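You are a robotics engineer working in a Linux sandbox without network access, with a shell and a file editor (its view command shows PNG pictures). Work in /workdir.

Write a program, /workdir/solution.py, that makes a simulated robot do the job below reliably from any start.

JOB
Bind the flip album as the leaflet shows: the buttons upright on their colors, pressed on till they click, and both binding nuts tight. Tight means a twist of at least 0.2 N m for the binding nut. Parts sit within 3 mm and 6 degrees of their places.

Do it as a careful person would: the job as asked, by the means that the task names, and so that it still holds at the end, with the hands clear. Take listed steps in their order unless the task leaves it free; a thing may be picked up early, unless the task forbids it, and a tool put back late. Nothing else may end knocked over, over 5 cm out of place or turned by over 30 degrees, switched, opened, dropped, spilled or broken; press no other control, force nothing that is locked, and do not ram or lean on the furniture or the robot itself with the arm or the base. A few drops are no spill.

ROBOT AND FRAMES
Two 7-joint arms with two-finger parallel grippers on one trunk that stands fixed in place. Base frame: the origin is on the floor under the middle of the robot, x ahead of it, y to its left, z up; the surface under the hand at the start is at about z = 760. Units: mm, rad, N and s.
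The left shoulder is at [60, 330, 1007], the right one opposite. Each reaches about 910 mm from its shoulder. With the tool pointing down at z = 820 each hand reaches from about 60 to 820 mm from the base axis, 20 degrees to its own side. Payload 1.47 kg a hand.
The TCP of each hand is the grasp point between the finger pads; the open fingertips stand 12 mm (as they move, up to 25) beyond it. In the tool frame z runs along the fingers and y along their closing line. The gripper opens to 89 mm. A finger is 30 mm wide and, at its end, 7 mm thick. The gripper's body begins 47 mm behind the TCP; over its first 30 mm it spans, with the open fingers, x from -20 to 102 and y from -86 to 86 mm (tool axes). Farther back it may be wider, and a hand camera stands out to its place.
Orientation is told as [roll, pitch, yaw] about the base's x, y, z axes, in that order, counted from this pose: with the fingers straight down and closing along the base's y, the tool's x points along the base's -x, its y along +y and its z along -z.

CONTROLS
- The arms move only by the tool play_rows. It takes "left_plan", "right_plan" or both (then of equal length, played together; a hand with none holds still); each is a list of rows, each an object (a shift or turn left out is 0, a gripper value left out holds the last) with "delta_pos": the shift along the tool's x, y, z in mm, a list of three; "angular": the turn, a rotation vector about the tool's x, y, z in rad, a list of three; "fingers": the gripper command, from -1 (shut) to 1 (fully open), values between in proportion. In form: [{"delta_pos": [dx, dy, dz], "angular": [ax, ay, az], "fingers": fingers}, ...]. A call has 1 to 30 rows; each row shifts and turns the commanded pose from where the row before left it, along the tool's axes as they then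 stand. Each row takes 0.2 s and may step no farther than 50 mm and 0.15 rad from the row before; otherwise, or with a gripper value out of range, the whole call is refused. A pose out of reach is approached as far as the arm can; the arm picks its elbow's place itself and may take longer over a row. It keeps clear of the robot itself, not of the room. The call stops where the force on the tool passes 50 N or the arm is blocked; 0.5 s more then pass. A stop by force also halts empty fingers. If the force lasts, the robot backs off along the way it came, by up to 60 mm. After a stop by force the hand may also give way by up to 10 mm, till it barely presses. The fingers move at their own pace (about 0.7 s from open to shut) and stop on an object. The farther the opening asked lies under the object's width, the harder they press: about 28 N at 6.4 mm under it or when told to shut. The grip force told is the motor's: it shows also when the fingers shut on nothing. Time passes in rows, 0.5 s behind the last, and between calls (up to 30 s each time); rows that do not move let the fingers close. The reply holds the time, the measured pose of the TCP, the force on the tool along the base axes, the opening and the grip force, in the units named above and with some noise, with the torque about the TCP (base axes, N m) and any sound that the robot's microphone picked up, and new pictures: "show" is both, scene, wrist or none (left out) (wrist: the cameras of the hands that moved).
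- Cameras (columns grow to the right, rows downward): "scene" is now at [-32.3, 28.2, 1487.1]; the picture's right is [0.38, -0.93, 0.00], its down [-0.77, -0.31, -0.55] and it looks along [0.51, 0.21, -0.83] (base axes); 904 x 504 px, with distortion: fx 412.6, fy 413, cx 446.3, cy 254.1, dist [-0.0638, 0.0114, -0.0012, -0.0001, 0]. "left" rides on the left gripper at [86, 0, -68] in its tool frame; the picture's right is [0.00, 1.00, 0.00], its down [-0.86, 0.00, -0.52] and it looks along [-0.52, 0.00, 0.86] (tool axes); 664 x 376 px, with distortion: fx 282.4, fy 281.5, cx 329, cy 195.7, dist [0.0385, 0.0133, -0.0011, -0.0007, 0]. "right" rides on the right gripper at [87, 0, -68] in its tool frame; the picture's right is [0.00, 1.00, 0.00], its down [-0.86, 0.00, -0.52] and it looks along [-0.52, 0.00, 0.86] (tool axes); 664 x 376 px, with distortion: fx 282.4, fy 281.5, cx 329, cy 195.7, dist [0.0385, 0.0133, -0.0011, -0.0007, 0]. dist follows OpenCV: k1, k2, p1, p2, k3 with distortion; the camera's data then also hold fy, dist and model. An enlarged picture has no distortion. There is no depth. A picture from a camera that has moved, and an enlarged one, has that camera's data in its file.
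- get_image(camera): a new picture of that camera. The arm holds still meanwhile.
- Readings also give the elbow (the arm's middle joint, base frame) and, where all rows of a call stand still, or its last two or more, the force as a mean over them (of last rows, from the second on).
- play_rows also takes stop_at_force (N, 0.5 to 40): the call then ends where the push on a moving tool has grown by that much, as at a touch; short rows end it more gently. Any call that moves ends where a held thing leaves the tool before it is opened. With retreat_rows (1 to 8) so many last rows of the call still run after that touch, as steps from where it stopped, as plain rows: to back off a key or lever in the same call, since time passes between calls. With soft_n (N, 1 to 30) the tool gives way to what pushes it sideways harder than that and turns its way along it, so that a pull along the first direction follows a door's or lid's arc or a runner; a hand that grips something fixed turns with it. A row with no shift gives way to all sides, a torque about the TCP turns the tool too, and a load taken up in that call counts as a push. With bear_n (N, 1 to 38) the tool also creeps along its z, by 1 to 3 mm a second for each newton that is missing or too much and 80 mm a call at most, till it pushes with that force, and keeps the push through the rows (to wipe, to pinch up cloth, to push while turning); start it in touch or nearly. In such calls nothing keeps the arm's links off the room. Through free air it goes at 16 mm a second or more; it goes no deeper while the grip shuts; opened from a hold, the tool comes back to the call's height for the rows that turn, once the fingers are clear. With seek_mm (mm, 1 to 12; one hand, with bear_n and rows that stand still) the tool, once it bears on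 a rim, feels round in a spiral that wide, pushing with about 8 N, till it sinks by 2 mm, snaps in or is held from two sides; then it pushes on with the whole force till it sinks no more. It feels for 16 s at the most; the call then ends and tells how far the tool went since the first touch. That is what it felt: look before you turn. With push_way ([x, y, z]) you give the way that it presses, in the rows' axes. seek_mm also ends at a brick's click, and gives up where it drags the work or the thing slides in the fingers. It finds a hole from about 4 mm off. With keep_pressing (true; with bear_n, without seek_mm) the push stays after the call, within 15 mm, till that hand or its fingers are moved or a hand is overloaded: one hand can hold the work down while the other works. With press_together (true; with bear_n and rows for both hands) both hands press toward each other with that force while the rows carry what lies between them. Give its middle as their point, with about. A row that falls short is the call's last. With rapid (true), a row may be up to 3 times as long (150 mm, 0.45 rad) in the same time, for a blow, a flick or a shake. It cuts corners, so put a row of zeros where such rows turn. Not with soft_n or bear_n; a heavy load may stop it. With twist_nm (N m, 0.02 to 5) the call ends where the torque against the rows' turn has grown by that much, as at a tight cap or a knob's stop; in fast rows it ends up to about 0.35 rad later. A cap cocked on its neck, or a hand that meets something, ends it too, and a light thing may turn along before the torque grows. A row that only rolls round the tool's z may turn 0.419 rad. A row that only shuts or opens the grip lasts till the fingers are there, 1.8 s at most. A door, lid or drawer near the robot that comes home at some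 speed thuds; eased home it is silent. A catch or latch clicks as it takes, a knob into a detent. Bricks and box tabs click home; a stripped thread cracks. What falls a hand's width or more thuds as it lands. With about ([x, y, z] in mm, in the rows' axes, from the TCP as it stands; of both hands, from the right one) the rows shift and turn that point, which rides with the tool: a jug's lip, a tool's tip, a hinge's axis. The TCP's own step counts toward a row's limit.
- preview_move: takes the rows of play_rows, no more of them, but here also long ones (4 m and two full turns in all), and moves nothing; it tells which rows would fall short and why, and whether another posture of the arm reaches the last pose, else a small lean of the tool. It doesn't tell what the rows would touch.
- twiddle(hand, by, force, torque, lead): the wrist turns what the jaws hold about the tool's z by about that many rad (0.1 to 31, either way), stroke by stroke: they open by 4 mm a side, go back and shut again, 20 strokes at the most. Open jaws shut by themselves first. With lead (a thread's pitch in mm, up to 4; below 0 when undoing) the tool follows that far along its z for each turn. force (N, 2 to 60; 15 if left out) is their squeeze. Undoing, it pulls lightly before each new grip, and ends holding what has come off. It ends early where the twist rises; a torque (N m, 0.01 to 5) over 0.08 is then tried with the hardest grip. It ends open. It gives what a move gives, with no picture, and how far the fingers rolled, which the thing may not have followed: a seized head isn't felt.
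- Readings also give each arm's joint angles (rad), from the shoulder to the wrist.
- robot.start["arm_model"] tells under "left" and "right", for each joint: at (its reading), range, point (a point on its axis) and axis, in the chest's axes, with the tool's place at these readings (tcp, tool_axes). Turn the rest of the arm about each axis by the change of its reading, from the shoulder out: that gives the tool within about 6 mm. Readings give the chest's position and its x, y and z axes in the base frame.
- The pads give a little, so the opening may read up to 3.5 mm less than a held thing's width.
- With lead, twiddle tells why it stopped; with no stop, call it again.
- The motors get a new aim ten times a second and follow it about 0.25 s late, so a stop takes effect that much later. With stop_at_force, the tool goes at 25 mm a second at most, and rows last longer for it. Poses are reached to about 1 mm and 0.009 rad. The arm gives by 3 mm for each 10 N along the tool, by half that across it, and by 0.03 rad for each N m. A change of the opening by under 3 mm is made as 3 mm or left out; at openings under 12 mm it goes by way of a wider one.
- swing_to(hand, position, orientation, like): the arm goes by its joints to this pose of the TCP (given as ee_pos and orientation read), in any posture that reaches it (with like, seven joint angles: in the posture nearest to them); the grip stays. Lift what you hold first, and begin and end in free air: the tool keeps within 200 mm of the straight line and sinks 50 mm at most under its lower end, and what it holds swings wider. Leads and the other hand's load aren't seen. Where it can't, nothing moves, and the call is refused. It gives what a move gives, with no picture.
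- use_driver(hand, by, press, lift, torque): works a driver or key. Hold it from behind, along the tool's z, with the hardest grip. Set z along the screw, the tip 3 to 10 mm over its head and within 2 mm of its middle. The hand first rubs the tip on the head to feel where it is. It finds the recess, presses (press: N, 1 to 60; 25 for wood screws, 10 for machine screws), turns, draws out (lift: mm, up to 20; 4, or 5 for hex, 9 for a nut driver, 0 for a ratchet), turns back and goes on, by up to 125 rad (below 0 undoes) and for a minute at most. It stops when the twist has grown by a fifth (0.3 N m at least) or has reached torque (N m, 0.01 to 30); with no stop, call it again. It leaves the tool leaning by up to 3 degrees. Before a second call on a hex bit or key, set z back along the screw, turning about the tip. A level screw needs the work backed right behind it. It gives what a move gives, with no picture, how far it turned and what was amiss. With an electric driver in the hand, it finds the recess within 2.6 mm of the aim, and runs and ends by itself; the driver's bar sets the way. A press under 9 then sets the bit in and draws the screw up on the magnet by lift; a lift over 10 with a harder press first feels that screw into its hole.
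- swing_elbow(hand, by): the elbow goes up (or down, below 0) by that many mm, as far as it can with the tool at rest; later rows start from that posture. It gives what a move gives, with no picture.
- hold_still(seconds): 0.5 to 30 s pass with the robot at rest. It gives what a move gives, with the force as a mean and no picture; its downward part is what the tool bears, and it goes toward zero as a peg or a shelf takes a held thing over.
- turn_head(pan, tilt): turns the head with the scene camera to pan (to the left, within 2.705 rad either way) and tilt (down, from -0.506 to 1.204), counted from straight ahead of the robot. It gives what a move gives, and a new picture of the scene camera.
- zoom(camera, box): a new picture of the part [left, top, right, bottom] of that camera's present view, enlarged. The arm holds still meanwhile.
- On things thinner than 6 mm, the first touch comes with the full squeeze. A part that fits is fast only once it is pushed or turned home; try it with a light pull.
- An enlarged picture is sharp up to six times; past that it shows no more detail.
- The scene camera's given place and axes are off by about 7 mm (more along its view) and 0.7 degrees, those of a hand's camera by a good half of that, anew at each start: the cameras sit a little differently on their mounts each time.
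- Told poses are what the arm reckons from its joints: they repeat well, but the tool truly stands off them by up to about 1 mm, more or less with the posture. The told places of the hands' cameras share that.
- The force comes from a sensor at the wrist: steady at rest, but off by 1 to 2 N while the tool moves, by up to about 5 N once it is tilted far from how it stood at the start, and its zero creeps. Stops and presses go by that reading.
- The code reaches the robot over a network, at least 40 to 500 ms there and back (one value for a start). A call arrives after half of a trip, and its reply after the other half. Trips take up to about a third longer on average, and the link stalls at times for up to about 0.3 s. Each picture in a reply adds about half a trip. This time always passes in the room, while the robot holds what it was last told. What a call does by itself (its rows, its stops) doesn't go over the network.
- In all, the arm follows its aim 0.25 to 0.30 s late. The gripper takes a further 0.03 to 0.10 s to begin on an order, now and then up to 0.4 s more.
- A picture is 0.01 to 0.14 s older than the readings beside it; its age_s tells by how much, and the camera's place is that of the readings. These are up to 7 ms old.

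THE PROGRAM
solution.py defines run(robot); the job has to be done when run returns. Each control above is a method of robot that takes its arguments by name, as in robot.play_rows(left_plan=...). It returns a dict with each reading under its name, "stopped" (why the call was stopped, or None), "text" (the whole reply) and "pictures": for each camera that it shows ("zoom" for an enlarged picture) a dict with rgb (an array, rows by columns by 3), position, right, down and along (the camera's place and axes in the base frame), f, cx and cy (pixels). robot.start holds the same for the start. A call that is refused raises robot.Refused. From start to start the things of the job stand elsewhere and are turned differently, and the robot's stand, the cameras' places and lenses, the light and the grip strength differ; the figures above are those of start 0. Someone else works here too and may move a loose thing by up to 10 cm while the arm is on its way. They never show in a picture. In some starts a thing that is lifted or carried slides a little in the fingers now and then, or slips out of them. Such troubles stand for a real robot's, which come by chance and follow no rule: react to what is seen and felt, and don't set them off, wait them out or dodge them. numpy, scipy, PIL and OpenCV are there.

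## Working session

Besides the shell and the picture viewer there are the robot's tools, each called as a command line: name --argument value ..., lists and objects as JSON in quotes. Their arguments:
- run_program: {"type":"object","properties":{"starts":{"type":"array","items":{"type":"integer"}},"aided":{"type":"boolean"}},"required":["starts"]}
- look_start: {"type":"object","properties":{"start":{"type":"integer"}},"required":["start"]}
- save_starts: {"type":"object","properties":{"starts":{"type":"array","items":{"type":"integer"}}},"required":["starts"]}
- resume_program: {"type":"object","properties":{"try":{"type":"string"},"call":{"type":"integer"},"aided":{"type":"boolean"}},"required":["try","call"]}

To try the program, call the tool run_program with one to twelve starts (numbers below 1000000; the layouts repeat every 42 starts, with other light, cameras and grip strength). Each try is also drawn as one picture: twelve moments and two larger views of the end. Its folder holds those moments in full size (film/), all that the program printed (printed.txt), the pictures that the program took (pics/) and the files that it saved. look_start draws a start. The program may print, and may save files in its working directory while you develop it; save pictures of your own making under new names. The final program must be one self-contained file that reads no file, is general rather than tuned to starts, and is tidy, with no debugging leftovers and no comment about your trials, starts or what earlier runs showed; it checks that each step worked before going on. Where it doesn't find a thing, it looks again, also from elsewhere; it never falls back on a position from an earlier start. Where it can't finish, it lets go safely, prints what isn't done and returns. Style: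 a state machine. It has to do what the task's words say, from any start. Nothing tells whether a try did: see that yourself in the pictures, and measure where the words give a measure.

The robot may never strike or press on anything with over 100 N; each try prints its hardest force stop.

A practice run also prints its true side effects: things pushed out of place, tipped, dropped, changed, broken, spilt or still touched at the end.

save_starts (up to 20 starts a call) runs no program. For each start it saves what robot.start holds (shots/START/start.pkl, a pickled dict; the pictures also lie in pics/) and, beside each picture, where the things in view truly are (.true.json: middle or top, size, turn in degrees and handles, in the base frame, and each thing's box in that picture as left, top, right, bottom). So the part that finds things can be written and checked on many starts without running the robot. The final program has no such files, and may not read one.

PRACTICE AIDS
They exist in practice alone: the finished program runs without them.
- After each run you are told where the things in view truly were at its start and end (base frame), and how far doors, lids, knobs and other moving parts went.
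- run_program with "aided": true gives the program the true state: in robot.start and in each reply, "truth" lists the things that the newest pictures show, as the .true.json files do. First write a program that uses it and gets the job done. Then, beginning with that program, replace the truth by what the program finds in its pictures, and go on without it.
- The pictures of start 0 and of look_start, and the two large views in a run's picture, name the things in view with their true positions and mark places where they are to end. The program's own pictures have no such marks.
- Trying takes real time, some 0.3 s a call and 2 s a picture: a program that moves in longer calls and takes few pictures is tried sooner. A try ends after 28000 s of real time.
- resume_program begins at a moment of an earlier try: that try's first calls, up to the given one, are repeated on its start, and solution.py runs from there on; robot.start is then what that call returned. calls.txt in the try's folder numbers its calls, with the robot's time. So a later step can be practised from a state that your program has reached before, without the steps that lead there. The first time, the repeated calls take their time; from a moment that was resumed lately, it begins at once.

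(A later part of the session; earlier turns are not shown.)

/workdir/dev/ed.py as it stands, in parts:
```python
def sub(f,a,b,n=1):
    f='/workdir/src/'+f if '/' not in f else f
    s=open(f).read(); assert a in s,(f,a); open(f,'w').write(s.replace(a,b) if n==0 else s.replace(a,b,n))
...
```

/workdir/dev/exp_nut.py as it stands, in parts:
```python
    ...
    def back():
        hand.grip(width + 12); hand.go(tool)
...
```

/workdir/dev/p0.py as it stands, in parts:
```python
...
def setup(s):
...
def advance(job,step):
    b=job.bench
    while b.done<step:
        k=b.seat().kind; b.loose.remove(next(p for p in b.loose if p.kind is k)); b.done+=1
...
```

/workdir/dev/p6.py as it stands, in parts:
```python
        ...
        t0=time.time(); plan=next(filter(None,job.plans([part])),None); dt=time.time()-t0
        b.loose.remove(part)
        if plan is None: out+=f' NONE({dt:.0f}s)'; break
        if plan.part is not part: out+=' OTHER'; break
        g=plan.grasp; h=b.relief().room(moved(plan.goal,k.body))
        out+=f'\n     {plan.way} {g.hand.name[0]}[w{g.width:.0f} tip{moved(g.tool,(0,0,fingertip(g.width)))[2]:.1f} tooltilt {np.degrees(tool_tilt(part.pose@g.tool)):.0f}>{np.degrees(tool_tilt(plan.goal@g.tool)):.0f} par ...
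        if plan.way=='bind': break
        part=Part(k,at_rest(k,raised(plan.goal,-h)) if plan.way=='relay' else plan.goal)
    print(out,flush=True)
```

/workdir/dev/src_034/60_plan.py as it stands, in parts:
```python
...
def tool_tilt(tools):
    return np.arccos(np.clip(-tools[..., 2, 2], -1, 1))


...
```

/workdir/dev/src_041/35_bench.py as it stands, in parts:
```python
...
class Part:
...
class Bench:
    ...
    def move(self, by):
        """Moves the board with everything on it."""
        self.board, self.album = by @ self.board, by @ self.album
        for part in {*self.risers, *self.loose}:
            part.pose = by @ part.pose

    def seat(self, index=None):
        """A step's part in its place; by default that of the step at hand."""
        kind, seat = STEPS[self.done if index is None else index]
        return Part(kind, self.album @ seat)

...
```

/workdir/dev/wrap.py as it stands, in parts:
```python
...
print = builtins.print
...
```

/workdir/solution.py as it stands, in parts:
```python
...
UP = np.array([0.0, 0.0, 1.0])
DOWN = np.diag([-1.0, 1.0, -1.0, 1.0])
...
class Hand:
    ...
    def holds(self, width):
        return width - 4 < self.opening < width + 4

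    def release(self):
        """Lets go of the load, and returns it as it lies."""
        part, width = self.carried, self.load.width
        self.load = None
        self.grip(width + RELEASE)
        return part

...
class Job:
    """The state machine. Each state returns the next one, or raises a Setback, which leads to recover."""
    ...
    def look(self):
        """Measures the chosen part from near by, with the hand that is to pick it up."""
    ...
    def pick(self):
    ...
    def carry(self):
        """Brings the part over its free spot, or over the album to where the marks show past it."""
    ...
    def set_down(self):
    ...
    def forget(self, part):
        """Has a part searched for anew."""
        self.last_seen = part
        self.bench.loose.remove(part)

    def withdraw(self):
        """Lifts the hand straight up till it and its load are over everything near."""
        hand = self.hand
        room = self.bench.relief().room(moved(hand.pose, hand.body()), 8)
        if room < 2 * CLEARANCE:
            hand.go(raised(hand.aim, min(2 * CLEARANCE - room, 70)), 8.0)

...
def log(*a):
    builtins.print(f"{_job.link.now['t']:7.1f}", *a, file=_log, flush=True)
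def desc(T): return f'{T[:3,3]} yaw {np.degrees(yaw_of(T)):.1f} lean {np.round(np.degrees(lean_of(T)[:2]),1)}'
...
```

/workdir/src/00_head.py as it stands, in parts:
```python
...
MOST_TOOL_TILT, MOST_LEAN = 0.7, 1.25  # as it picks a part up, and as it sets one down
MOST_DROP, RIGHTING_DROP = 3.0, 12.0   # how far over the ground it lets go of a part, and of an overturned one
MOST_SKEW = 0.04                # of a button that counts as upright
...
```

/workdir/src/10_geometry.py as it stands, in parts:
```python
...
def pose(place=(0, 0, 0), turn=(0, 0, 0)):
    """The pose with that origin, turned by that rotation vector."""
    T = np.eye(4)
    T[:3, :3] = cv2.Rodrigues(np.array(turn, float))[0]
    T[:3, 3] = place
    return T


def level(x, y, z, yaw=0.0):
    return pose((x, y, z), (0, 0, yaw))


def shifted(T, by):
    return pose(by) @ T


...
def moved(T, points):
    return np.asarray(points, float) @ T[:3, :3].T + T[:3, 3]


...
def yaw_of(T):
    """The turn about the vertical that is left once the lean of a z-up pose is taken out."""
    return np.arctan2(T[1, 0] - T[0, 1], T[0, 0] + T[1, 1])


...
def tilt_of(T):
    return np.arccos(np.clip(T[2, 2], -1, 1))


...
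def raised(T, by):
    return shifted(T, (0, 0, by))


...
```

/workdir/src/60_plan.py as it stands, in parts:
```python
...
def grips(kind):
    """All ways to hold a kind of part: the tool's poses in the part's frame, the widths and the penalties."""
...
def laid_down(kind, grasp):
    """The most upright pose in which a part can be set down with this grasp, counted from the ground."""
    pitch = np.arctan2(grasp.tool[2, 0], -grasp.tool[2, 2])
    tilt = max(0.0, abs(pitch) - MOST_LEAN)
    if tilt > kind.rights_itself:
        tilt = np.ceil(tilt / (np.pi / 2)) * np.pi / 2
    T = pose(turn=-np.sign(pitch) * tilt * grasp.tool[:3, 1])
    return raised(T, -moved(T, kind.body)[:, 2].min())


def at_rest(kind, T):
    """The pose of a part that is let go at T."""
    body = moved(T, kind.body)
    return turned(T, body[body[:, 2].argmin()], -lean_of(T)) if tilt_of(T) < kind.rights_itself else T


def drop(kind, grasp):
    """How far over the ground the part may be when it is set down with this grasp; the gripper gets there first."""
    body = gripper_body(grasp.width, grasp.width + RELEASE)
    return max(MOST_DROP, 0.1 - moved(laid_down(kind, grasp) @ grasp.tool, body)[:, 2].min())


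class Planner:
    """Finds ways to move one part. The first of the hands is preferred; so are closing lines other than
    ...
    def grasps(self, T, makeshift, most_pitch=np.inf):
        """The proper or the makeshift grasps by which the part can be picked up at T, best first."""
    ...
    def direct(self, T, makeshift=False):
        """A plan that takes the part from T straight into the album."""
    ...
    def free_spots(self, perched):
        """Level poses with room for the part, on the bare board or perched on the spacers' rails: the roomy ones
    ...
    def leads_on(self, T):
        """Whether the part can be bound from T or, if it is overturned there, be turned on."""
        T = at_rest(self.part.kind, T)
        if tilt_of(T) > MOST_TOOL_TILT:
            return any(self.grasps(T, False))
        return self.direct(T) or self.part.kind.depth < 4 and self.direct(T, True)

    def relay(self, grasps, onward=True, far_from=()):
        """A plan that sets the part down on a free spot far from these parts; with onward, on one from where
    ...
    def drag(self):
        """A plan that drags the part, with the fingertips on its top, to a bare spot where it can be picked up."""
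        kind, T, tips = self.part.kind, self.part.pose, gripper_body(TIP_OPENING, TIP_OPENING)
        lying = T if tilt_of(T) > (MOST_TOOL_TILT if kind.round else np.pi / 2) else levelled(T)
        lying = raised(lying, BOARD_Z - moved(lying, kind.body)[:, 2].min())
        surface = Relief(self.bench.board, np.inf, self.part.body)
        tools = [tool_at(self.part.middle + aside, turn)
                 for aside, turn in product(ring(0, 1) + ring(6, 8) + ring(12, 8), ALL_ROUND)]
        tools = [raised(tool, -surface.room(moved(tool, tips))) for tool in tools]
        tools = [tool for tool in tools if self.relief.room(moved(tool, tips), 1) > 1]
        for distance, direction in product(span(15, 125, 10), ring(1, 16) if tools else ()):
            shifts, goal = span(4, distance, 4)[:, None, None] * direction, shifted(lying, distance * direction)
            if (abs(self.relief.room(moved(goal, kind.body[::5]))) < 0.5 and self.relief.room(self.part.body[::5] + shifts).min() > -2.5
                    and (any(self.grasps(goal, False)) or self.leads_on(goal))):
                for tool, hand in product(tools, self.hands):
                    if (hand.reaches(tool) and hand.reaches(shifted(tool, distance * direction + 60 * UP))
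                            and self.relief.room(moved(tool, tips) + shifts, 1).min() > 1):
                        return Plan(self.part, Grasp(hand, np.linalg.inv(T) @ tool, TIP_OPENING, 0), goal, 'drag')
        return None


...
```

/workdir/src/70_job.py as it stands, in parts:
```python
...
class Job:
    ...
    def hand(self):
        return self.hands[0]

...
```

```bash
cd /workdir; PYTHONPATH=dev python - <<'EOF'
from ed import *
sub('00_head.py','MOST_DROP, RIGHTING_DROP = 3.0, 12.0 ','MOST_DROP, RIGHTING_DROP = 3.0, 20.0 ')
sub('60_plan.py','''    T = pose(turn=-np.sign(pitch) * tilt * grasp.tool[:3, 1])
    return raised(T, -moved(T, kind.body)[:, 2].min())
''','''    T = pose(turn=-np.sign(pitch) * tilt * grasp.tool[:3, 1])
    return shifted(T, -np.array([*at_rest(kind, T)[:2, 3], moved(T, kind.body)[:, 2].min()]))
''')
sub('60_plan.py','''(any(self.grasps(goal, False)) or self.leads_on(goal))):''','''(any(self.grasps(goal, False)) or kind.depth < 4 and any(self.grasps(goal, True)))):''')
EOF
cd dev; cat > t7.py <<'EOF'
from p0 import *
job=setup(0); b=job.bench; b.move(level(150,50,0)); advance(job,7); k=b.seat().kind
b.loose.remove(next(p for p in b.loose if p.kind is k))
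for p in b.loose: print(p.kind.name,moved(np.linalg.inv(b.board),p.pose[:3,3]).round())
part=Part(k,b.board@level(75,-86,6)@pose(turn=(0,np.pi,0)))
pl=Planner(b,job.hands,[],part)
gs=list(pl.grasps(part.pose,False)); print(len(gs))
for g in gs[:400:3]:
    T=laid_down(k,g); print(g.hand.name,np.degrees(tool_tilt(g.tool)).round(),np.degrees(tilt_of(T)).round(),drop(k,g),np.degrees(tool_tilt(T@g.tool)).round(), g.gap)
sp=pl.free_spots(False); print(len(sp),[((np.linalg.inv(b.board)@s)[:2,3].round(),np.degrees(yaw_of(s)).round()) for s in sp[:10]])
print(pl.relay(iter(gs)),pl.relay(iter(gs),False))
EOF
python t7.py
```

```text
front cover [ 53. 166.  12.]
spacer [  44. -320.   15.]
cat button [  77. -186.   10.]
bat button [109. 126.  10.]
pumpkin button [-123. -162.    7.]
ghost button [ 131. -105.    4.]
washer [-80. -30.  13.]
washer [-80.  30.  13.]
nut [53. 66. 20.]
nut [-123.  107.   14.]
0
37 [(array([   0., -150.]), np.float64(0.0)), (array([   0., -150.]), np.float64(180.0)), (array([  10., -150.]), np.float64(0.0)), (array([  10., -150.]), np.float64(180.0)), (array([  20., -150.]), np.float64(0.0)), (array([  20., -150.]), np.float64(180.0)), (array([  30., -150.]), np.float64(0.0)), (array([  30., -150.]), np.float64(150.0)), (array([  30., -150.]), np.float64(180.0)), (array([  30., -150.]), np.float64(-30.0))]
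None None
```

```bash
cd /workdir/dev; export OMP_NUM_THREADS=1; python - <<'EOF'
s=open('p6.py').read()
s=s.replace("        b.loose.remove(part)\n","""        b.loose.remove(part)
        if n and plan and plan.way=='drag':
            pl=Planner(b,job.hands,[],part); gs=list(pl.grasps(part.pose,False))
            for g in gs[:6]:
                T=laid_down(k,g); out+=f'\\n         {g.hand.name} tool {np.degrees(tool_tilt(g.tool)):.0f} part {np.degrees(tilt_of(T)):.0f} drop {drop(k,g):.1f} off {g.tool[:3,3]}'
            out+=f' spots {len(pl.free_spots(False))} {bool(pl.relay(iter(gs),False))}'; break
""")
open('p6.py','w').write(s)
EOF
(timeout 400 python p6.py 1 8 washer > /tmp/a.txt 2>&1 &) ; timeout 400 python p6.py 1 8 sheet > /tmp/b.txt 2>&1; sleep 15; cat /tmp/a.txt /tmp/b.txt
```

```text
washe step 15 50 -50 [-15. 131.]:
     relay l[w17 tip-0.3 tooltilt 0>0 part 180 h 0.0 [   1. -290.    9.] 0s]
     relay l[w17 tip-4.0 tooltilt 34>72 part 74 h 14.5 [-72. -70.  24.] 1s]
     bind l[w17 tip-3.3 tooltilt 0>0 part 0 h -13.3 [ 20. -40.  58.] 1s]
washe step 15 150 0 [-94. 101.]:
     relay l[w17 tip-0.3 tooltilt 0>0 part 180 h 0.0 [ -43. -290.    9.] 0s]
     relay r[w17 tip-4.0 tooltilt 34>72 part 74 h 17.4 [   7. -111.   27.] 1s]
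     bind l[w17 tip-3.3 tooltilt 0>0 part 0 h -13.3 [ 20. -40.  58.] 1s]
washe step 14 150 -100 [-39. -19.]:
     drag l[w10 tip-3.6 tooltilt 0>0 part 180 h 0.0 [-45.  -5.   0.] 1s]
     relay r[w17 tip-0.3 tooltilt 0>0 part 180 h 0.0 [   1. -290.    9.] 0s]
     relay l[w17 tip-4.0 tooltilt 34>72 part 74 h 14.5 [-72. -70.  24.] 1s]
     bind l[w17 tip-3.3 tooltilt 0>0 part 0 h -13.3 [20. 40. 58.] 1s]
washe step 14 100 -100 [-59. -95.]:
     relay l[w17 tip-0.3 tooltilt 0>0 part 180 h 0.0 [ -87. -290.    9.] 0s]
     relay r[w17 tip-4.0 tooltilt 34>72 part 74 h 14.5 [-72. -80.  24.] 1s]
     bind l[w17 tip-3.3 tooltilt 0>0 part 0 h -13.3 [20. 40. 58.] 1s]
washe step 14 -50 -100 [ 96. 185.]:
     relay l[w17 tip-0.3 tooltilt 0>0 part 180 h 0.0 [   1. -290.    9.] 0s]
     relay l[w17 tip-4.0 tooltilt 34>72 part 74 h 14.6 [-71. -72.  24.] 1s]
     bind l[w17 tip-3.3 tooltilt 0>0 part 0 h -13.3 [20. 40. 58.] 1s]
washe step 15 50 -100 [   3. -154.]:
     relay l[w17 tip-0.3 tooltilt 0>0 part 180 h 0.0 [ -43. -290.    9.] 0s]
     relay l[w17 tip-4.0 tooltilt 34>72 part 74 h 14.5 [-72. -70.  24.] 1s]
     bind l[w17 tip-3.3 tooltilt 0>0 part 0 h -13.3 [ 20. -40.  58.] 1s]
washe step 14 50 0 [  83. -184.]:
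     relay l[w17 tip-0.3 tooltilt 0>0 part 180 h 0.0 [   1. -290.    9.] 0s]
     relay l[w17 tip-4.0 tooltilt 34>72 part 74 h 14.5 [-72. -70.  24.] 1s]
     bind l[w17 tip-3.3 tooltilt 0>0 part 0 h -13.3 [20. 40. 58.] 1s]
washe step 14 100 50 [-88.  57.]:
     relay l[w17 tip-0.3 tooltilt 0>0 part 180 h 0.0 [   1. -290.    9.] 0s]
     relay l[w17 tip-4.0 tooltilt 34>72 part 74 h 14.5 [-72. -70.  24.] 1s]
     bind l[w17 tip-3.3 tooltilt 0>0 part 0 h -13.3 [20. 40. 58.] 1s]
front step 9 50 -50 [  10. -189.]:
     relay r[w58 tip-6.0 tooltilt 39>72 part 69 h 0.0 [   0. -154.   57.] 1s]
     bind l[w5 tip0.5 tooltilt 0>0 part 0 h -15.9 [ 0.  0. 55.] 0s]
orang step 7 150 50 [ 75. -11.]:
     drag l[w10 tip-1.8 tooltilt 0>0 part 180 h 0.0 [ 75. -86.   6.] 0s]
         right tool 141 part 69 drop 3.0 off [  0.  -17.8 -21.3]
         right tool 141 part 69 drop 3.0 off [  0.   -18.74 -22.47]
         right tool 141 part 69 drop 3.0 off [  0.  -17.8 -21.3]
         right tool 141 part 69 drop 3.0 off [  0.   -18.74 -22.47] spots 37 False
front step 9 150 -200 [ -1. 189.]:
     drag l[w10 tip-2.6 tooltilt 0>0 part 180 h 0.0 [  8. 212.   4.] 0s]
     relay l[w58 tip-5.1 tooltilt 34>72 part 74 h 0.0 [  0. 104.  58.] 1s]
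     bind l[w5 tip0.5 tooltilt 0>0 part 0 h -15.9 [ 0.  0. 55.] 0s]
front step 9 100 -50 [  22. -186.]:
     relay r[w58 tip-5.1 tooltilt 34>72 part 74 h 0.0 [   0. -149.   58.] 1s]
     bind l[w5 tip0.5 tooltilt 0>0 part 0 h -15.9 [ 0.  0. 55.] 0s]
purpl step 5 0 0 [   2. -142.]:
     relay l[w58 tip-5.1 tooltilt 34>72 part 74 h 0.0 [  53. -111.   58.] 1s]
     bind l[w21 tip0.5 tooltilt 0>0 part 0 h -31.5 [ 0.  0. 38.] 0s]
cream step 3 50 50 [  17. -174.]: OTHER
front step 9 150 -100 [  23. -185.]:
     relay r[w58 tip-5.1 tooltilt 34>72 part 74 h 0.0 [   0. -104.   58.] 1s]
     bind l[w5 tip0.5 tooltilt 0>0 part 0 h -15.9 [ 0.  0. 55.] 0s]
cream step 3 -50 50 [ 71. -27.]:
     drag l[w10 tip-1.8 tooltilt 0>0 part 180 h 0.0 [ 85. -21.   6.] 0s]
         left tool 146 part 74 drop 3.0 off [  0.     0.09 -21.38]
         left tool 146 part 74 drop 3.0 off [  0.     0.93 -22.62]
         left tool 146 part 74 drop 3.0 off [  0.    16.09 -21.38]
         left tool 146 part 74 drop 3.0 off [  0.    16.93 -22.62] spots 11 False
```

```bash
cd /workdir; PYTHONPATH=dev python - <<'EOF'
from ed import *
sub('60_plan.py','''                    and (any(self.grasps(goal, False)) or kind.depth < 4 and any(self.grasps(goal, True)))):''',
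'''                    and (self.direct(goal) or any(self.relay(self.grasps(goal, way), False) for way in {False, kind.depth < 4}))):''')
EOF
cat > dev/exp_flip2.py <<'EOF'

# ---- experiment: overturn thin parts, then let the job right them
_laid, _choose, _flipped = laid_down, Job.choose, set()
def flip(job, part):
    global laid_down
    kind = part.kind; holds = kind.holds
    log('FLIP', kind.name)
    def laid(kind, grasp):
        pitch = np.arctan2(grasp.tool[2, 0], -grasp.tool[2, 2])
        T = pose(turn=-np.sign(pitch) * (abs(pitch) + 1.25) * grasp.tool[:3, 1]); return raised(T, -moved(T, kind.body)[:, 2].min())
    try:
        job.part, job.plan = part, None
        job.look()
        for rep in range(2):
            h = holds[0]
            kind.holds = [h._replace(pitches=(0.68, -0.68, 0.6, -0.6), offsets=(0, -8, 8, -12, 12, -28, 28))]; grips.cache_clear(); laid_down = laid
            planner = Planner(job.bench, job.hands, [], part)
            job.plan = planner.relay(planner.grasps(part.pose, False), False)
            if job.plan is None: log('no plan'); return None
            if job.plan.grasp.hand in part.seen_by: break
            job.look()
        p = job.plan; log('   plan', p.grasp.hand.name, 'tool', desc(p.part.pose @ p.grasp.tool @ DOWN), 'goal', desc(p.goal @ p.grasp.tool @ DOWN))
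        job.pick(); job.carry(); job.set_down(); job.relays = 0; job.bench.clutter = []
        out = job.bench.loose[-1]
        job.forget(out)
        R = out.pose[:3, :3]; back = pose(out.pose[:3, 3], np.cross(R[:, 2], UP) / np.linalg.norm(np.cross(R[:, 2], UP)) * tilt_of(out.pose))
        back[:3, :3] = back[:3, :3] @ R
        if not kind.round: back = back @ level(0, 0, 0, np.pi)
        out.pose = back
        return out
    except Setback as e:
        log('!! flip setback', e); job.withdraw()
        if job.hand.load: job.hand.release()
    finally:
        kind.holds = holds; grips.cache_clear(); laid_down = _laid
def choose_(self):
    b = self.bench
    if b.done in FLIP_STEPS and b.done not in _flipped:
        _flipped.add(b.done)
        parts = [p for p in b.loose if p.kind is b.seat().kind]
        if parts and flip(self, parts[0]): return self.search
    return _choose(self)
Job.choose = choose_
FLIP_STEPS = (7, 9, 14, 15)
EOF
./build.sh; cat dev/exp_flip2.py >> solution.py; cd dev;  export OMP_NUM_THREADS=1; timeout 500 python p6.py 1 8 sheet 2>&1 | grep -v bind
```

```text
front step 9 50 -50 [  10. -189.]:
     relay r[w58 tip-6.0 tooltilt 39>72 part 69 h 0.0 [   0. -154.   57.] 1s]
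orang step 7 150 50 [ 75. -11.]:
     drag l[w10 tip-1.8 tooltilt 0>0 part 180 h 0.0 [ 75. -96.   6.] 3s]
     relay l[w58 tip-3.9 tooltilt 34>72 part 74 h 0.0 [  53. -111.   58.] 1s]
front step 9 150 -200 [ -1. 189.]:
     drag l[w10 tip-2.6 tooltilt 0>0 part 180 h 0.0 [  8. 212.   4.] 1s]
     relay l[w58 tip-5.1 tooltilt 34>72 part 74 h 0.0 [  0. 104.  58.] 1s]
front step 9 100 -50 [  22. -186.]:
     relay r[w58 tip-5.1 tooltilt 34>72 part 74 h 0.0 [   0. -149.   58.] 1s]
purpl step 5 0 0 [   2. -142.]:
     relay l[w58 tip-5.1 tooltilt 34>72 part 74 h 0.0 [  53. -111.   58.] 1s]
cream step 3 50 50 [  17. -174.]: OTHER
front step 9 150 -100 [  23. -185.]:
     relay r[w58 tip-5.1 tooltilt 34>72 part 74 h 0.0 [   0. -104.   58.] 1s]
cream step 3 -50 50 [ 71. -27.]: NONE(77s)
```

run_program --starts '[0,3,5,9,12,17]' --aided true

```text
start 0: the program ran to its end; ended at 622 s after 303 calls; force stops 0; side effects: none; picture: runs/042_start0/film.png
truly, at the start (base frame, mm): spacer strip middle [387.0, -140.0, 778.0], turned -90.0 degrees; green album page middle [423.0, 345.0, 779.0], turned -90.0 degrees; spacer strip middle [431.0, -140.0, 778.0], turned -90.0 degrees; cream album page middle [527.0, 500.0, 779.0], turned -90.0 degrees; spacer strip middle [475.0, -140.0, 778.0], turned -90.0 degrees; purple album page middle [423.0, 15.0, 779.0], turned -90.0 degrees; spacer strip middle [519.0, -140.0, 778.0], turned -90.0 degrees; orange album page middle [423.0, 500.0, 779.0], turned -90.0 degrees; spacer strip middle [563.0, -140.0, 778.0], turned -90.0 degrees; album front cover middle [527.0, 345.0, 778.0], turned -90.0 degrees; washer middle [395.0, 210.0, 776.0], turned -90.0 degrees; washer middle [395.0, 150.0, 776.0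], turned -90.0 degrees; pumpkin button middle [354.0, 18.0, 769.0], turned -111.0 degrees; ghost button middle [606.0, 75.0, 765.0], turned 5.0 degrees; cat button middle [552.0, -6.0, 771.0], turned 70.0 degrees; bat button middle [584.0, 306.0, 771.0], turned 86.0 degrees
truly, at the end (base frame, mm): spacer strip middle [387.0, -140.0, 778.0], turned -90.0 degrees; green album page middle [475.0, 180.0, 791.0], turned -90.0 degrees; spacer strip middle [495.0, 179.0, 800.0], turned -90.0 degrees; cream album page middle [475.0, 180.0, 799.0], turned -90.0 degrees; spacer strip middle [495.0, 180.0, 784.0], turned -90.0 degrees; purple album page middle [475.0, 180.0, 807.0], turned -91.0 degrees; spacer strip middle [495.0, 180.0, 792.0], turned -90.0 degrees; orange album page middle [490.0, 4.0, 771.0], turned -133.0 degrees; spacer strip middle [495.0, 180.0, 808.0], turned -91.0 degrees; album front cover middle [527.0, 345.0, 778.0], turned -90.0 degrees; washer middle [395.0, 210.0, 776.0], turned -90.0 degrees; washer middle [395.0, 150.0, 776.0], turned -90.0 degrees; pumpkin button middle [354.0, 18.0, 769.0], turned -111.0 degrees; ghost button middle [606.0, 75.0, 765.0], turned 5.0 degrees; cat button middle [552.0, -6.0, 771.0], turned 70.0 degrees; bat button middle [584.0, 306.0, 771.0], turned 86.0 degrees
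Not done: orange page, spacer, front cover, pumpkin button, ghost button, cat button, bat button, washer, washer, nut, nut

start 3: the program ran to its end; ended at 576 s after 304 calls; force stops 0; side effects: none; picture: runs/042_start3/film.png
truly, at the start (base frame, mm): spacer strip middle [337.0, -90.0, 778.0], turned -90.0 degrees; green album page middle [373.0, 395.0, 779.0], turned -90.0 degrees; spacer strip middle [381.0, -90.0, 778.0], turned -90.0 degrees; cream album page middle [477.0, 550.0, 779.0], turned -90.0 degrees; spacer strip middle [425.0, -90.0, 778.0], turned -90.0 degrees; purple album page middle [373.0, 65.0, 779.0], turned -90.0 degrees; spacer strip middle [469.0, -90.0, 778.0], turned -90.0 degrees; orange album page middle [373.0, 550.0, 779.0], turned -90.0 degrees; spacer strip middle [513.0, -90.0, 778.0], turned -90.0 degrees; album front cover middle [477.0, 395.0, 778.0], turned -90.0 degrees; washer middle [345.0, 260.0, 776.0], turned -90.0 degrees; washer middle [345.0, 200.0, 776.0], turned -90.0 degrees; pumpkin button middle [467.0, 93.0, 771.0], turned -131.0 degrees; ghost button middle [543.0, 88.0, 770.0], turned 115.0 degrees; cat button middle [547.0, 250.0, 768.0], turned -12.0 degrees; bat button middle [505.0, 271.0, 771.0], turned 57.0 degrees
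truly, at the end (base frame, mm): spacer strip middle [337.0, -90.0, 778.0], turned -90.0 degrees; green album page middle [425.0, 230.0, 791.0], turned -90.0 degrees; spacer strip middle [446.0, 230.0, 800.0], turned -90.0 degrees; cream album page middle [425.0, 230.0, 799.0], turned -90.0 degrees; spacer strip middle [446.0, 230.0, 784.0], turned -90.0 degrees; purple album page middle [425.0, 231.0, 807.0], turned -90.0 degrees; spacer strip middle [445.0, 230.0, 792.0], turned -90.0 degrees; orange album page middle [418.0, -12.0, 771.0], turned -149.0 degrees; spacer strip middle [445.0, 230.0, 808.0], turned -90.0 degrees; album front cover middle [477.0, 395.0, 778.0], turned -90.0 degrees; washer middle [345.0, 260.0, 776.0], turned -90.0 degrees; washer middle [345.0, 200.0, 776.0], turned -90.0 degrees; pumpkin button middle [467.0, 93.0, 771.0], turned -131.0 degrees; ghost button middle [543.0, 88.0, 770.0], turned 115.0 degrees; cat button middle [547.0, 250.0, 768.0], turned -12.0 degrees; bat button middle [505.0, 271.0, 771.0], turned 57.0 degrees
Not done: orange page, spacer, front cover, pumpkin button, ghost button, cat button, bat button, washer, washer, nut, nut

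start 5: the program ran to its end; ended at 668 s after 321 calls; force stops 0; side effects: none; picture: runs/042_start5/film.png
truly, at the start (base frame, mm): spacer strip middle [537.0, -240.0, 778.0], turned -90.0 degrees; green album page middle [573.0, 245.0, 779.0], turned -90.0 degrees; spacer strip middle [581.0, -240.0, 778.0], turned -90.0 degrees; cream album page middle [677.0, 400.0, 779.0], turned -90.0 degrees; spacer strip middle [625.0, -240.0, 778.0], turned -90.0 degrees; purple album page middle [573.0, -85.0, 779.0], turned -90.0 degrees; spacer strip middle [669.0, -240.0, 778.0], turned -90.0 degrees; orange album page middle [573.0, 400.0, 779.0], turned -90.0 degrees; spacer strip middle [713.0, -240.0, 778.0], turned -90.0 degrees; album front cover middle [677.0, 245.0, 778.0], turned -90.0 degrees; washer middle [545.0, 110.0, 776.0], turned -90.0 degrees; washer middle [545.0, 50.0, 776.0], turned -90.0 degrees; pumpkin button middle [503.0, -193.0, 768.0], turned -24.0 degrees; ghost button middle [725.0, 3.0, 771.0], turned 40.0 degrees; cat button middle [632.0, -36.0, 771.0], turned -51.0 degrees; bat button middle [755.0, -300.0, 765.0], turned -137.0 degrees
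truly, at the end (base frame, mm): spacer strip middle [537.0, -240.0, 778.0], turned -90.0 degrees; green album page middle [625.0, 80.0, 791.0], turned -90.0 degrees; cream album page middle [625.0, 80.0, 799.0], turned -90.0 degrees; purple album page middle [624.0, 80.0, 807.0], turned -90.0 degrees; orange album page middle [629.0, 405.0, 771.0], turned 78.0 degrees; spacer strip middle [645.0, 81.0, 808.0], turned 90.0 degrees; album front cover middle [677.0, 245.0, 778.0], turned -90.0 degrees; washer middle [545.0, 110.0, 776.0], turned -90.0 degrees; washer middle [545.0, 50.0, 776.0], turned -90.0 degrees; pumpkin button middle [502.0, -193.0, 768.0], turned -24.0 degrees; ghost button middle [725.0, 3.0, 771.0], turned 40.0 degrees; cat button middle [632.0, -36.0, 771.0], turned -51.0 degrees; bat button middle [755.0, -300.0, 765.0], turned -137.0 degrees; binding nut middle [711.0, -85.0, 775.0], turned -174.0 degrees; binding nut middle [728.0, 60.0, 775.0], turned 50.0 degrees
Not done: orange page, spacer, front cover, pumpkin button, ghost button, cat button, bat button, washer, washer, nut, nut

start 9: the program ran to its end; ended at 661 s after 309 calls; force stops 0; side effects: none; picture: runs/042_start9/film.png
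truly, at the start (base frame, mm): spacer strip middle [337.0, -140.0, 778.0], turned -90.0 degrees; green album page middle [373.0, 345.0, 779.0], turned -90.0 degrees; spacer strip middle [381.0, -140.0, 778.0], turned -90.0 degrees; cream album page middle [477.0, 500.0, 779.0], turned -90.0 degrees; spacer strip middle [425.0, -140.0, 778.0], turned -90.0 degrees; purple album page middle [373.0, 15.0, 779.0], turned -90.0 degrees; spacer strip middle [469.0, -140.0, 778.0], turned -90.0 degrees; orange album page middle [373.0, 500.0, 779.0], turned -90.0 degrees; spacer strip middle [513.0, -140.0, 778.0], turned -90.0 degrees; album front cover middle [477.0, 345.0, 778.0], turned -90.0 degrees; washer middle [345.0, 210.0, 776.0], turned -90.0 degrees; washer middle [345.0, 150.0, 776.0], turned -90.0 degrees; pumpkin button middle [558.0, 35.0, 765.0], turned 62.0 degrees; ghost button middle [552.0, 223.0, 765.0], turned -33.0 degrees; cat button middle [488.0, 121.0, 771.0], turned 103.0 degrees; bat button middle [535.0, -38.0, 771.0], turned -3.0 degrees
truly, at the end (base frame, mm): spacer strip middle [337.0, -140.0, 778.0], turned -90.0 degrees; green album page middle [425.0, 180.0, 791.0], turned -90.0 degrees; spacer strip middle [445.0, 180.0, 800.0], turned -90.0 degrees; cream album page middle [425.0, 180.0, 799.0], turned -90.0 degrees; spacer strip middle [445.0, 180.0, 784.0], turned -90.0 degrees; purple album page middle [426.0, 180.0, 807.0], turned -90.0 degrees; spacer strip middle [445.0, 180.0, 792.0], turned -90.0 degrees; orange album page middle [431.0, -43.0, 772.0], turned -178.0 degrees; spacer strip middle [446.0, 179.0, 808.0], turned -90.0 degrees; album front cover middle [477.0, 345.0, 778.0], turned -90.0 degrees; washer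 middle [345.0, 210.0, 776.0], turned -90.0 degrees; washer middle [345.0, 150.0, 776.0], turned -90.0 degrees; pumpkin button middle [558.0, 35.0, 765.0], turned 62.0 degrees; ghost button middle [552.0, 223.0, 765.0], turned -33.0 degrees; cat button middle [488.0, 121.0, 771.0], turned 103.0 degrees; bat button middle [535.0, -38.0, 771.0], turned -3.0 degrees
Not done: orange page, spacer, front cover, pumpkin button, ghost button, cat button, bat button, washer, washer, nut, nut

start 12: the program ran to its end; ended at 690 s after 304 calls; force stops 0; side effects: none; picture: runs/042_start12/film.png
truly, at the start (base frame, mm): spacer strip middle [487.0, -140.0, 778.0], turned -90.0 degrees; green album page middle [523.0, 345.0, 779.0], turned -90.0 degrees; spacer strip middle [531.0, -140.0, 778.0], turned -90.0 degrees; cream album page middle [627.0, 500.0, 779.0], turned -90.0 degrees; spacer strip middle [575.0, -140.0, 778.0], turned -90.0 degrees; purple album page middle [523.0, 15.0, 779.0], turned -90.0 degrees; spacer strip middle [619.0, -140.0, 778.0], turned -90.0 degrees; orange album page middle [523.0, 500.0, 779.0], turned -90.0 degrees; spacer strip middle [663.0, -140.0, 778.0], turned -90.0 degrees; album front cover middle [627.0, 345.0, 778.0], turned -90.0 degrees; washer middle [495.0, 210.0, 776.0], turned -90.0 degrees; washer middle [495.0, 150.0, 776.0], turned -90.0 degrees; pumpkin button middle [456.0, 15.0, 770.0], turned 104.0 degrees; ghost button middle [524.0, 113.0, 771.0], turned 122.0 degrees; cat button middle [592.0, -37.0, 771.0], turned 17.0 degrees; bat button middle [694.0, -55.0, 769.0], turned 151.0 degrees
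truly, at the end (base frame, mm): spacer strip middle [595.0, 180.0, 808.0], turned -90.0 degrees; green album page middle [574.0, 181.0, 791.0], turned -90.0 degrees; spacer strip middle [595.0, 181.0, 800.0], turned -90.0 degrees; cream album page middle [574.0, 181.0, 799.0], turned -90.0 degrees; spacer strip middle [594.0, 181.0, 784.0], turned -90.0 degrees; purple album page middle [575.0, 180.0, 807.0], turned -90.0 degrees; spacer strip middle [594.0, 181.0, 792.0], turned 90.0 degrees; orange album page middle [573.0, 447.0, 771.0], turned -87.0 degrees; spacer strip middle [663.0, -140.0, 778.0], turned -90.0 degrees; album front cover middle [627.0, 345.0, 778.0], turned -90.0 degrees; washer middle [495.0, 210.0, 776.0], turned -90.0 degrees; washer middle [495.0, 150.0, 776.0], turned -90.0 degrees; pumpkin button middle [456.0, 15.0, 770.0], turned 105.0 degrees; ghost button middle [524.0, 113.0, 771.0], turned 122.0 degrees; cat button middle [592.0, -37.0, 771.0], turned 17.0 degrees; bat button middle [694.0, -55.0, 769.0], turned 152.0 degrees
Not done: orange page, spacer, front cover, pumpkin button, ghost button, cat button, bat button, washer, washer, nut, nut

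start 17: the program ran to its end; ended at 897 s after 386 calls; force stops 0; side effects: none; picture: runs/042_start17/film.png
truly, at the start (base frame, mm): spacer strip middle [537.0, -240.0, 778.0], turned -90.0 degrees; green album page middle [573.0, 245.0, 779.0], turned -90.0 degrees; spacer strip middle [581.0, -240.0, 778.0], turned -90.0 degrees; cream album page middle [677.0, 400.0, 779.0], turned -90.0 degrees; spacer strip middle [625.0, -240.0, 778.0], turned -90.0 degrees; purple album page middle [573.0, -85.0, 779.0], turned -90.0 degrees; spacer strip middle [669.0, -240.0, 778.0], turned -90.0 degrees; orange album page middle [573.0, 400.0, 779.0], turned -90.0 degrees; spacer strip middle [713.0, -240.0, 778.0], turned -90.0 degrees; album front cover middle [677.0, 245.0, 778.0], turned -90.0 degrees; washer middle [545.0, 110.0, 776.0], turned -90.0 degrees; washer middle [545.0, 50.0, 776.0], turned -90.0 degrees; pumpkin button middle [757.0, -254.0, 765.0], turned -123.0 degrees; ghost button middle [671.0, -330.0, 769.0], turned -83.0 degrees; cat button middle [645.0, -103.0, 771.0], turned 23.0 degrees; bat button middle [643.0, -153.0, 771.0], turned -133.0 degrees
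truly, at the end (base frame, mm): spacer strip middle [645.0, 80.0, 815.0], turned 90.0 degrees; green album page middle [625.0, 80.0, 791.0], turned -90.0 degrees; spacer strip middle [646.0, 80.0, 799.0], turned 90.0 degrees; cream album page middle [625.0, 80.0, 799.0], turned -90.0 degrees; spacer strip middle [646.0, 80.0, 784.0], turned 90.0 degrees; purple album page middle [625.0, 81.0, 806.0], turned -90.0 degrees; spacer strip middle [645.0, 79.0, 792.0], turned 90.0 degrees; orange album page middle [625.0, 80.0, 814.0], turned -90.0 degrees; spacer strip middle [646.0, 79.0, 807.0], turned 90.0 degrees; album front cover middle [625.0, 263.0, 768.0], turned -92.0 degrees; washer middle [545.0, 110.0, 776.0], turned -90.0 degrees; washer middle [545.0, 50.0, 776.0], turned -90.0 degrees; pumpkin button middle [757.0, -254.0, 765.0], turned -123.0 degrees; ghost button middle [671.0, -331.0, 769.0], turned -83.0 degrees; cat button middle [645.0, -103.0, 771.0], turned 23.0 degrees; bat button middle [643.0, -153.0, 771.0], turned -133.0 degrees
Not done: front cover, pumpkin button, ghost button, cat button, bat button, washer, washer, nut, nut
```

```bash
cd /workdir; for s in 0 5 17; do echo == $s; awk '/FLIP/{f=1} f' runs/042_start$s/log.txt | grep -v ' c[0-9]* \|CHOOSE\|RECOVER' | cut -c1-210 | head -42; done
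```

```text
== 0
  337.2 FLIP orange page
  337.2 LOOK step 7 (after call 191)
  341.6    measure#40 orange page 0.98 shift [-0.1  -0.13 -0.4 ] tilt 0 [422.94 499.75 776.4 ] yaw -0.0 lean [-0.  0.] | err [-0.06 -0.25 -0.5 ] true yaw -90.0 tilt 0
  341.6    plan left tool [422.93 496.23 794.12] yaw 90.0 lean [34.4 -0. ] goal [496.15  14.16 822.16] yaw -120.0 lean [ 62.  -35.8]
  341.6 PICK step 7 (after call 193)
  356.3 CARRY step 7 (after call 199)
  362.5 SET_DOWN step 7 (after call 200)
  371.8    plan orange page left RELAY gap 12 w 58 G [-0.   -3.39 17.32] yaw 90.0 lean [34.4 -0. ] tool [422.93 496.23 794.12] yaw 90.0 lean [34.4 -0. ] goal [504.95  29.39 823.68] yaw 150.0 lean [ 91.8 -53. ] 
  371.8 SEARCH step 7 (after call 204)
  378.6    sightings#41 0 of 2 missing ['orange page']
  401.9    sightings#44 0 of 2 missing ['orange page']
  401.9    fallen#47 orange page 0.60 shift [-15.03 -25.76 -48.06] [489.89   3.6  773.82] yaw 158.1 lean [150.3 -94.8] | err [-0.15 -0.47  0.72] true yaw -133.0 tilt 178
  434.0    measure#48 orange page 0.54 shift [1.58 1.9  2.26] tilt 175 [491.42   5.55 776.08] yaw 13.7 lean [ -44.3 -169.3] | err [1.24 1.59 2.99] true yaw -133.0 tilt 178
  443.7    measure#49 orange page 0.56 shift [-0.27  0.13  0.17] tilt 177 [489.59   3.76 773.99] yaw 18.9 lean [ -36.8 -173. ] | err [-0.52 -0.21  0.89] true yaw -133.0 tilt 178
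  471.6    sightings#51 0 of 2 missing ['orange page']
  483.9    sightings#55 0 of 2 missing ['orange page']
  487.2    sightings#57 0 of 2 missing ['orange page']
  490.5    sightings#59 0 of 2 missing ['orange page']
  493.8    sightings#61 0 of 2 missing ['orange page']
  497.2    sightings#63 0 of 2 missing ['orange page']
  500.5    sightings#65 0 of 2 missing ['orange page']
  503.8    sightings#67 0 of 2 missing ['orange page']
  503.8 !! SETBACK the orange page is nowhere to be seen
  503.8    plan orange page left RELAY gap 12 w 58 G [-0.   -3.39 17.32] yaw 90.0 lean [34.4 -0. ] tool [422.93 496.23 794.12] yaw 90.0 lean [34.4 -0. ] goal [504.95  29.39 823.68] yaw 150.0 lean [ 91.8 -53. ] 
  503.8 SEARCH step 7 (after call 235)
  509.1    sightings#69 0 of 2 missing ['orange page']
  521.9    sightings#73 0 of 2 missing ['orange page']
  525.2    sightings#75 0 of 2 missing ['orange page']
  528.5    sightings#77 0 of 2 missing ['orange page']
  531.9    sightings#79 0 of 2 missing ['orange page']
  535.2    sightings#81 0 of 2 missing ['orange page']
  538.5    sightings#83 0 of 2 missing ['orange page']
  541.8    sightings#85 0 of 2 missing ['orange page']
  541.8 !! SETBACK the orange page is nowhere to be seen
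  541.8    plan orange page left RELAY gap 12 w 58 G [-0.   -3.39 17.32] yaw 90.0 lean [34.4 -0. ] tool [422.93 496.23 794.12] yaw 90.0 lean [34.4 -0. ] goal [504.95  29.39 823.68] yaw 150.0 lean [ 91.8 -53. ] 
  541.8 SEARCH step 7 (after call 257)
  546.9    sightings#87 0 of 2 missing ['orange page']
  559.6    sightings#91 0 of 2 missing ['orange page']
  562.9    sightings#93 0 of 2 missing ['orange page']
  566.3    sightings#95 0 of 2 missing ['orange page']
  569.6    sightings#97 0 of 2 missing ['orange page']
  572.9    sightings#99 0 of 2 missing ['orange page']
== 5
  399.5 FLIP orange page
  399.5 LOOK step 7 (after call 209)
  403.6    measure#42 orange page 0.90 shift [ 0.33  0.9  -0.73] tilt 0 [573.22 400.23 776.07] yaw 0.1 lean [0.1 0.2] | err [ 0.23  0.22 -0.83] true yaw -90.0 tilt 0
  403.6 LOOK step 7 (after call 211)
  422.9    measure#43 orange page 0.79 shift [ 0.51 -0.44  0.27] tilt 1 [573.2  399.55 777.07] yaw -0.0 lean [-0.4  1.2] | err [ 0.25 -0.43  0.16] true yaw -90.0 tilt 0
  422.9    plan left tool [573.2  396.25 794.12] yaw 90.0 lean [34.4 -0. ] goal [624.91 396.54 822.16] yaw 90.0 lean [-71.6   0. ]
  422.9 PICK step 7 (after call 216)
  437.4 CARRY step 7 (after call 222)
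  441.4 SET_DOWN step 7 (after call 223)
  450.1    plan orange page left RELAY gap 12 w 58 G [-0.   -3.39 17.32] yaw 90.0 lean [34.4 -0. ] tool [573.2  396.25 794.12] yaw 90.0 lean [34.4 -0. ] goal [624.89 378.96 823.68] yaw -0.0 lean [-106.     0.1]
  450.1 SEARCH step 7 (after call 227)
  453.1    sightings#44 0 of 2 missing ['orange page']
  477.2    sightings#47 0 of 2 missing ['orange page']
  512.9    sightings#52 0 of 2 missing ['orange page']
  525.6    sightings#56 0 of 2 missing ['orange page']
  528.9    sightings#58 0 of 2 missing ['orange page']
  532.2    sightings#60 0 of 2 missing ['orange page']
  535.4    sightings#62 0 of 2 missing ['orange page']
  538.8    sightings#64 0 of 2 missing ['orange page']
  542.1    sightings#66 0 of 2 missing ['orange page']
  545.4    sightings#68 0 of 2 missing ['orange page']
  545.4 !! SETBACK the orange page is nowhere to be seen
  545.4    plan orange page left RELAY gap 12 w 58 G [-0.   -3.39 17.32] yaw 90.0 lean [34.4 -0. ] tool [573.2  396.25 794.12] yaw 90.0 lean [34.4 -0. ] goal [624.89 378.96 823.68] yaw -0.0 lean [-106.     0.1]
  545.4 SEARCH step 7 (after call 253)
  551.5    sightings#70 0 of 2 missing ['orange page']
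  565.0    sightings#74 0 of 2 missing ['orange page']
  568.2    sightings#76 0 of 2 missing ['orange page']
  571.4    sightings#78 0 of 2 missing ['orange page']
  574.6    sightings#80 0 of 2 missing ['orange page']
  577.8    sightings#82 0 of 2 missing ['orange page']
  581.0    sightings#84 0 of 2 missing ['orange page']
  584.2    sightings#86 0 of 2 missing ['orange page']
  584.2 !! SETBACK the orange page is nowhere to be seen
  584.2    plan orange page left RELAY gap 12 w 58 G [-0.   -3.39 17.32] yaw 90.0 lean [34.4 -0. ] tool [573.2  396.25 794.12] yaw 90.0 lean [34.4 -0. ] goal [624.89 378.96 823.68] yaw -0.0 lean [-106.     0.1]
  584.2 SEARCH step 7 (after call 275)
  590.5    sightings#88 0 of 2 missing ['orange page']
  603.7    sightings#92 0 of 2 missing ['orange page']
  606.9    sightings#94 0 of 2 missing ['orange page']
  610.1    sightings#96 0 of 2 missing ['orange page']
  613.3    sightings#98 0 of 2 missing ['orange page']
  616.5    sightings#100 0 of 2 missing ['orange page']
  619.7    sightings#102 0 of 2 missing ['orange page']
== 17
  441.5 FLIP orange page
  441.5 LOOK step 7 (after call 211)
  446.0    measure#42 orange page 0.86 shift [0.52 0.61 1.29] tilt 0 [573.82 400.33 778.09] yaw 0.1 lean [0.  0.2] | err [0.83 0.33 1.19] true yaw -90.0 tilt 0
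  446.0 no plan
  446.0    plan orange page left BIND gap 12 w 58.0 G [ 0.    0.   15.89] yaw 90.0 lean [0. 0.] tool [574.68 400.67 792.69] yaw 90.1 lean [0. 0.] goal [626.51  79.98 813.19] yaw -0.3 lean [0. 0.] cpu 1.7
  446.0 LOOK step 7 (after call 213)
  466.4    measure#43 orange page 0.83 shift [-1.33 -1.19  0.5 ] tilt 2 [573.33 399.49 777.3 ] yaw -0.1 lean [-1.  -1.7] | err [ 0.27 -0.48  0.39] true yaw -90.0 tilt 0
  466.4    plan orange page left BIND gap 12 w 58.0 G [ 0.    0.   15.89] yaw 90.0 lean [0. 0.] tool [573.32 399.67 792.69] yaw 89.9 lean [0. 0.] goal [626.51  79.98 812.  ] yaw -0.3 lean [0. 0.] cpu 0.0
  466.4 PICK step 7 (after call 218)
  480.6 CARRY step 7 (after call 224)
  484.5 ALIGN step 7 (after call 225)
  484.5    measure#44 orange page 0.71 shift [ 0.12  0.38 -0.16] turn [-0.27 -1.15  0.13] [579.08 107.28 845.14] yaw 0.2 lean [-0.4 -1.2] | err [ 0.04 -0.71 -0.76] true yaw -90.0 tilt 1
  484.5    mark#45 0.93 shift [-1.9  -0.29 -0.  ]
  484.5    mark#46 0.76 shift [-2.19 -0.88  0.  ]
  484.5    album shift [-1.57 -0.22 -0.68] [624.94  79.77 780.12] yaw -0.1 lean [0. 0.]
  484.5 INSERT step 7 (after call 230)
  497.9 SLIDE step 7 (after call 234)
  503.1 LET_GO step 7 (after call 236)
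  505.9 CHECK step 7 (after call 238)
  508.1    measure#47 orange page 0.80 shift [ 0.42 -0.09  0.64] turn [ 0.09 -0.21 -0.26] [625.36  79.68 811.96] yaw -0.3 lean [ 0.1 -0.2] | err [ 0.35 -0.32  0.06] true yaw -90.0 tilt 0
  508.1    plan spacer right BIND gap 12 w 14 G [ 0.    4.   18.96] yaw 90.0 lean [-10.3   0. ] tool [ 536.58 -236.53  799.96] yaw 88.2 lean [-10.3   0.3] goal [644.94  79.74 817.32] yaw 179.9 lean [0. 0.] cpu 
  508.1 LOOK step 8 (after call 240)
  520.9    measure#48 spacer 0.94 shift [ 1.54  0.21 -0.3 ] tilt 0 [ 537.99 -240.33  780.7 ] yaw -0.1 lean [ 0.1 -0. ] | err [ 0.99 -0.32 -0.3 ] true yaw -90.0 tilt 0
  520.9    plan spacer right BIND gap 12 w 14 G [ 0.    4.   18.96] yaw 90.0 lean [-10.3   0. ] tool [ 537.99 -236.44  799.96] yaw 89.9 lean [-10.3   0. ] goal [644.94  79.74 818.  ] yaw 179.9 lean [0. 0.] cpu 
  520.9 PICK step 8 (after call 244)
  535.0 CARRY step 8 (after call 250)
  541.6 ALIGN step 8 (after call 251)
  541.6    measure#49 spacer 0.77 shift [-0.09 -0.13  0.41] turn [-0.15 -0.37 -0.06] [605.73  57.35 850.58] yaw 179.5 lean [0.3 0.1] | err [ 0.73 -0.64 -0.42] true yaw 90.0 tilt 0
  541.6    mark#50 0.90 shift [ 1.47 -0.23 -0.  ]
  541.6    mark#51 0.90 shift [1.8  0.29 0.  ]
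  541.6    album shift [1.36 0.39 0.78] [626.29  80.15 781.58] yaw -0.3 lean [0. 0.]
  541.6 INSERT step 8 (after call 256)
  557.4 SLIDE step 8 (after call 262)
  564.5 LET_GO step 8 (after call 265)
  567.8 CHECK step 8 (after call 267)
  569.8    measure#52 spacer 0.82 shift [-0.77 -0.84  0.06] turn [ 0.03 -1.01 -0.09] [645.52  79.2  818.84] yaw -0.4 lean [ 0. -1.] | err [ 0.57 -0.8   0.84] true yaw 90.0 tilt 0
  569.8 FLIP front cover
  569.8 LOOK step 9 (after call 269)
  573.5    measure#53 front cover 0.85 shift [ 0.57 -0.12  2.26] tilt 1 [678.27 244.69 779.86] yaw -0.1 lean [ 0.2 -0.5] | err [ 1.26 -0.31  2.76] true yaw -90.0 tilt 0
  573.5 LOOK step 9 (after call 271)
  592.0    measure#54 front cover 0.87 shift [-1.8   0.42  0.64] tilt 0 [677.15 244.94 778.24] yaw 0.0 lean [ 0.2 -0. ] | err [ 0.15 -0.06  1.14] true yaw -90.0 tilt 0
  592.0    plan left tool [677.15 248.09 794.12] yaw -90.0 lean [-34.4  -0. ] goal [625.12 246.26 822.38] yaw 89.9 lean [-71.6   0.1]
```

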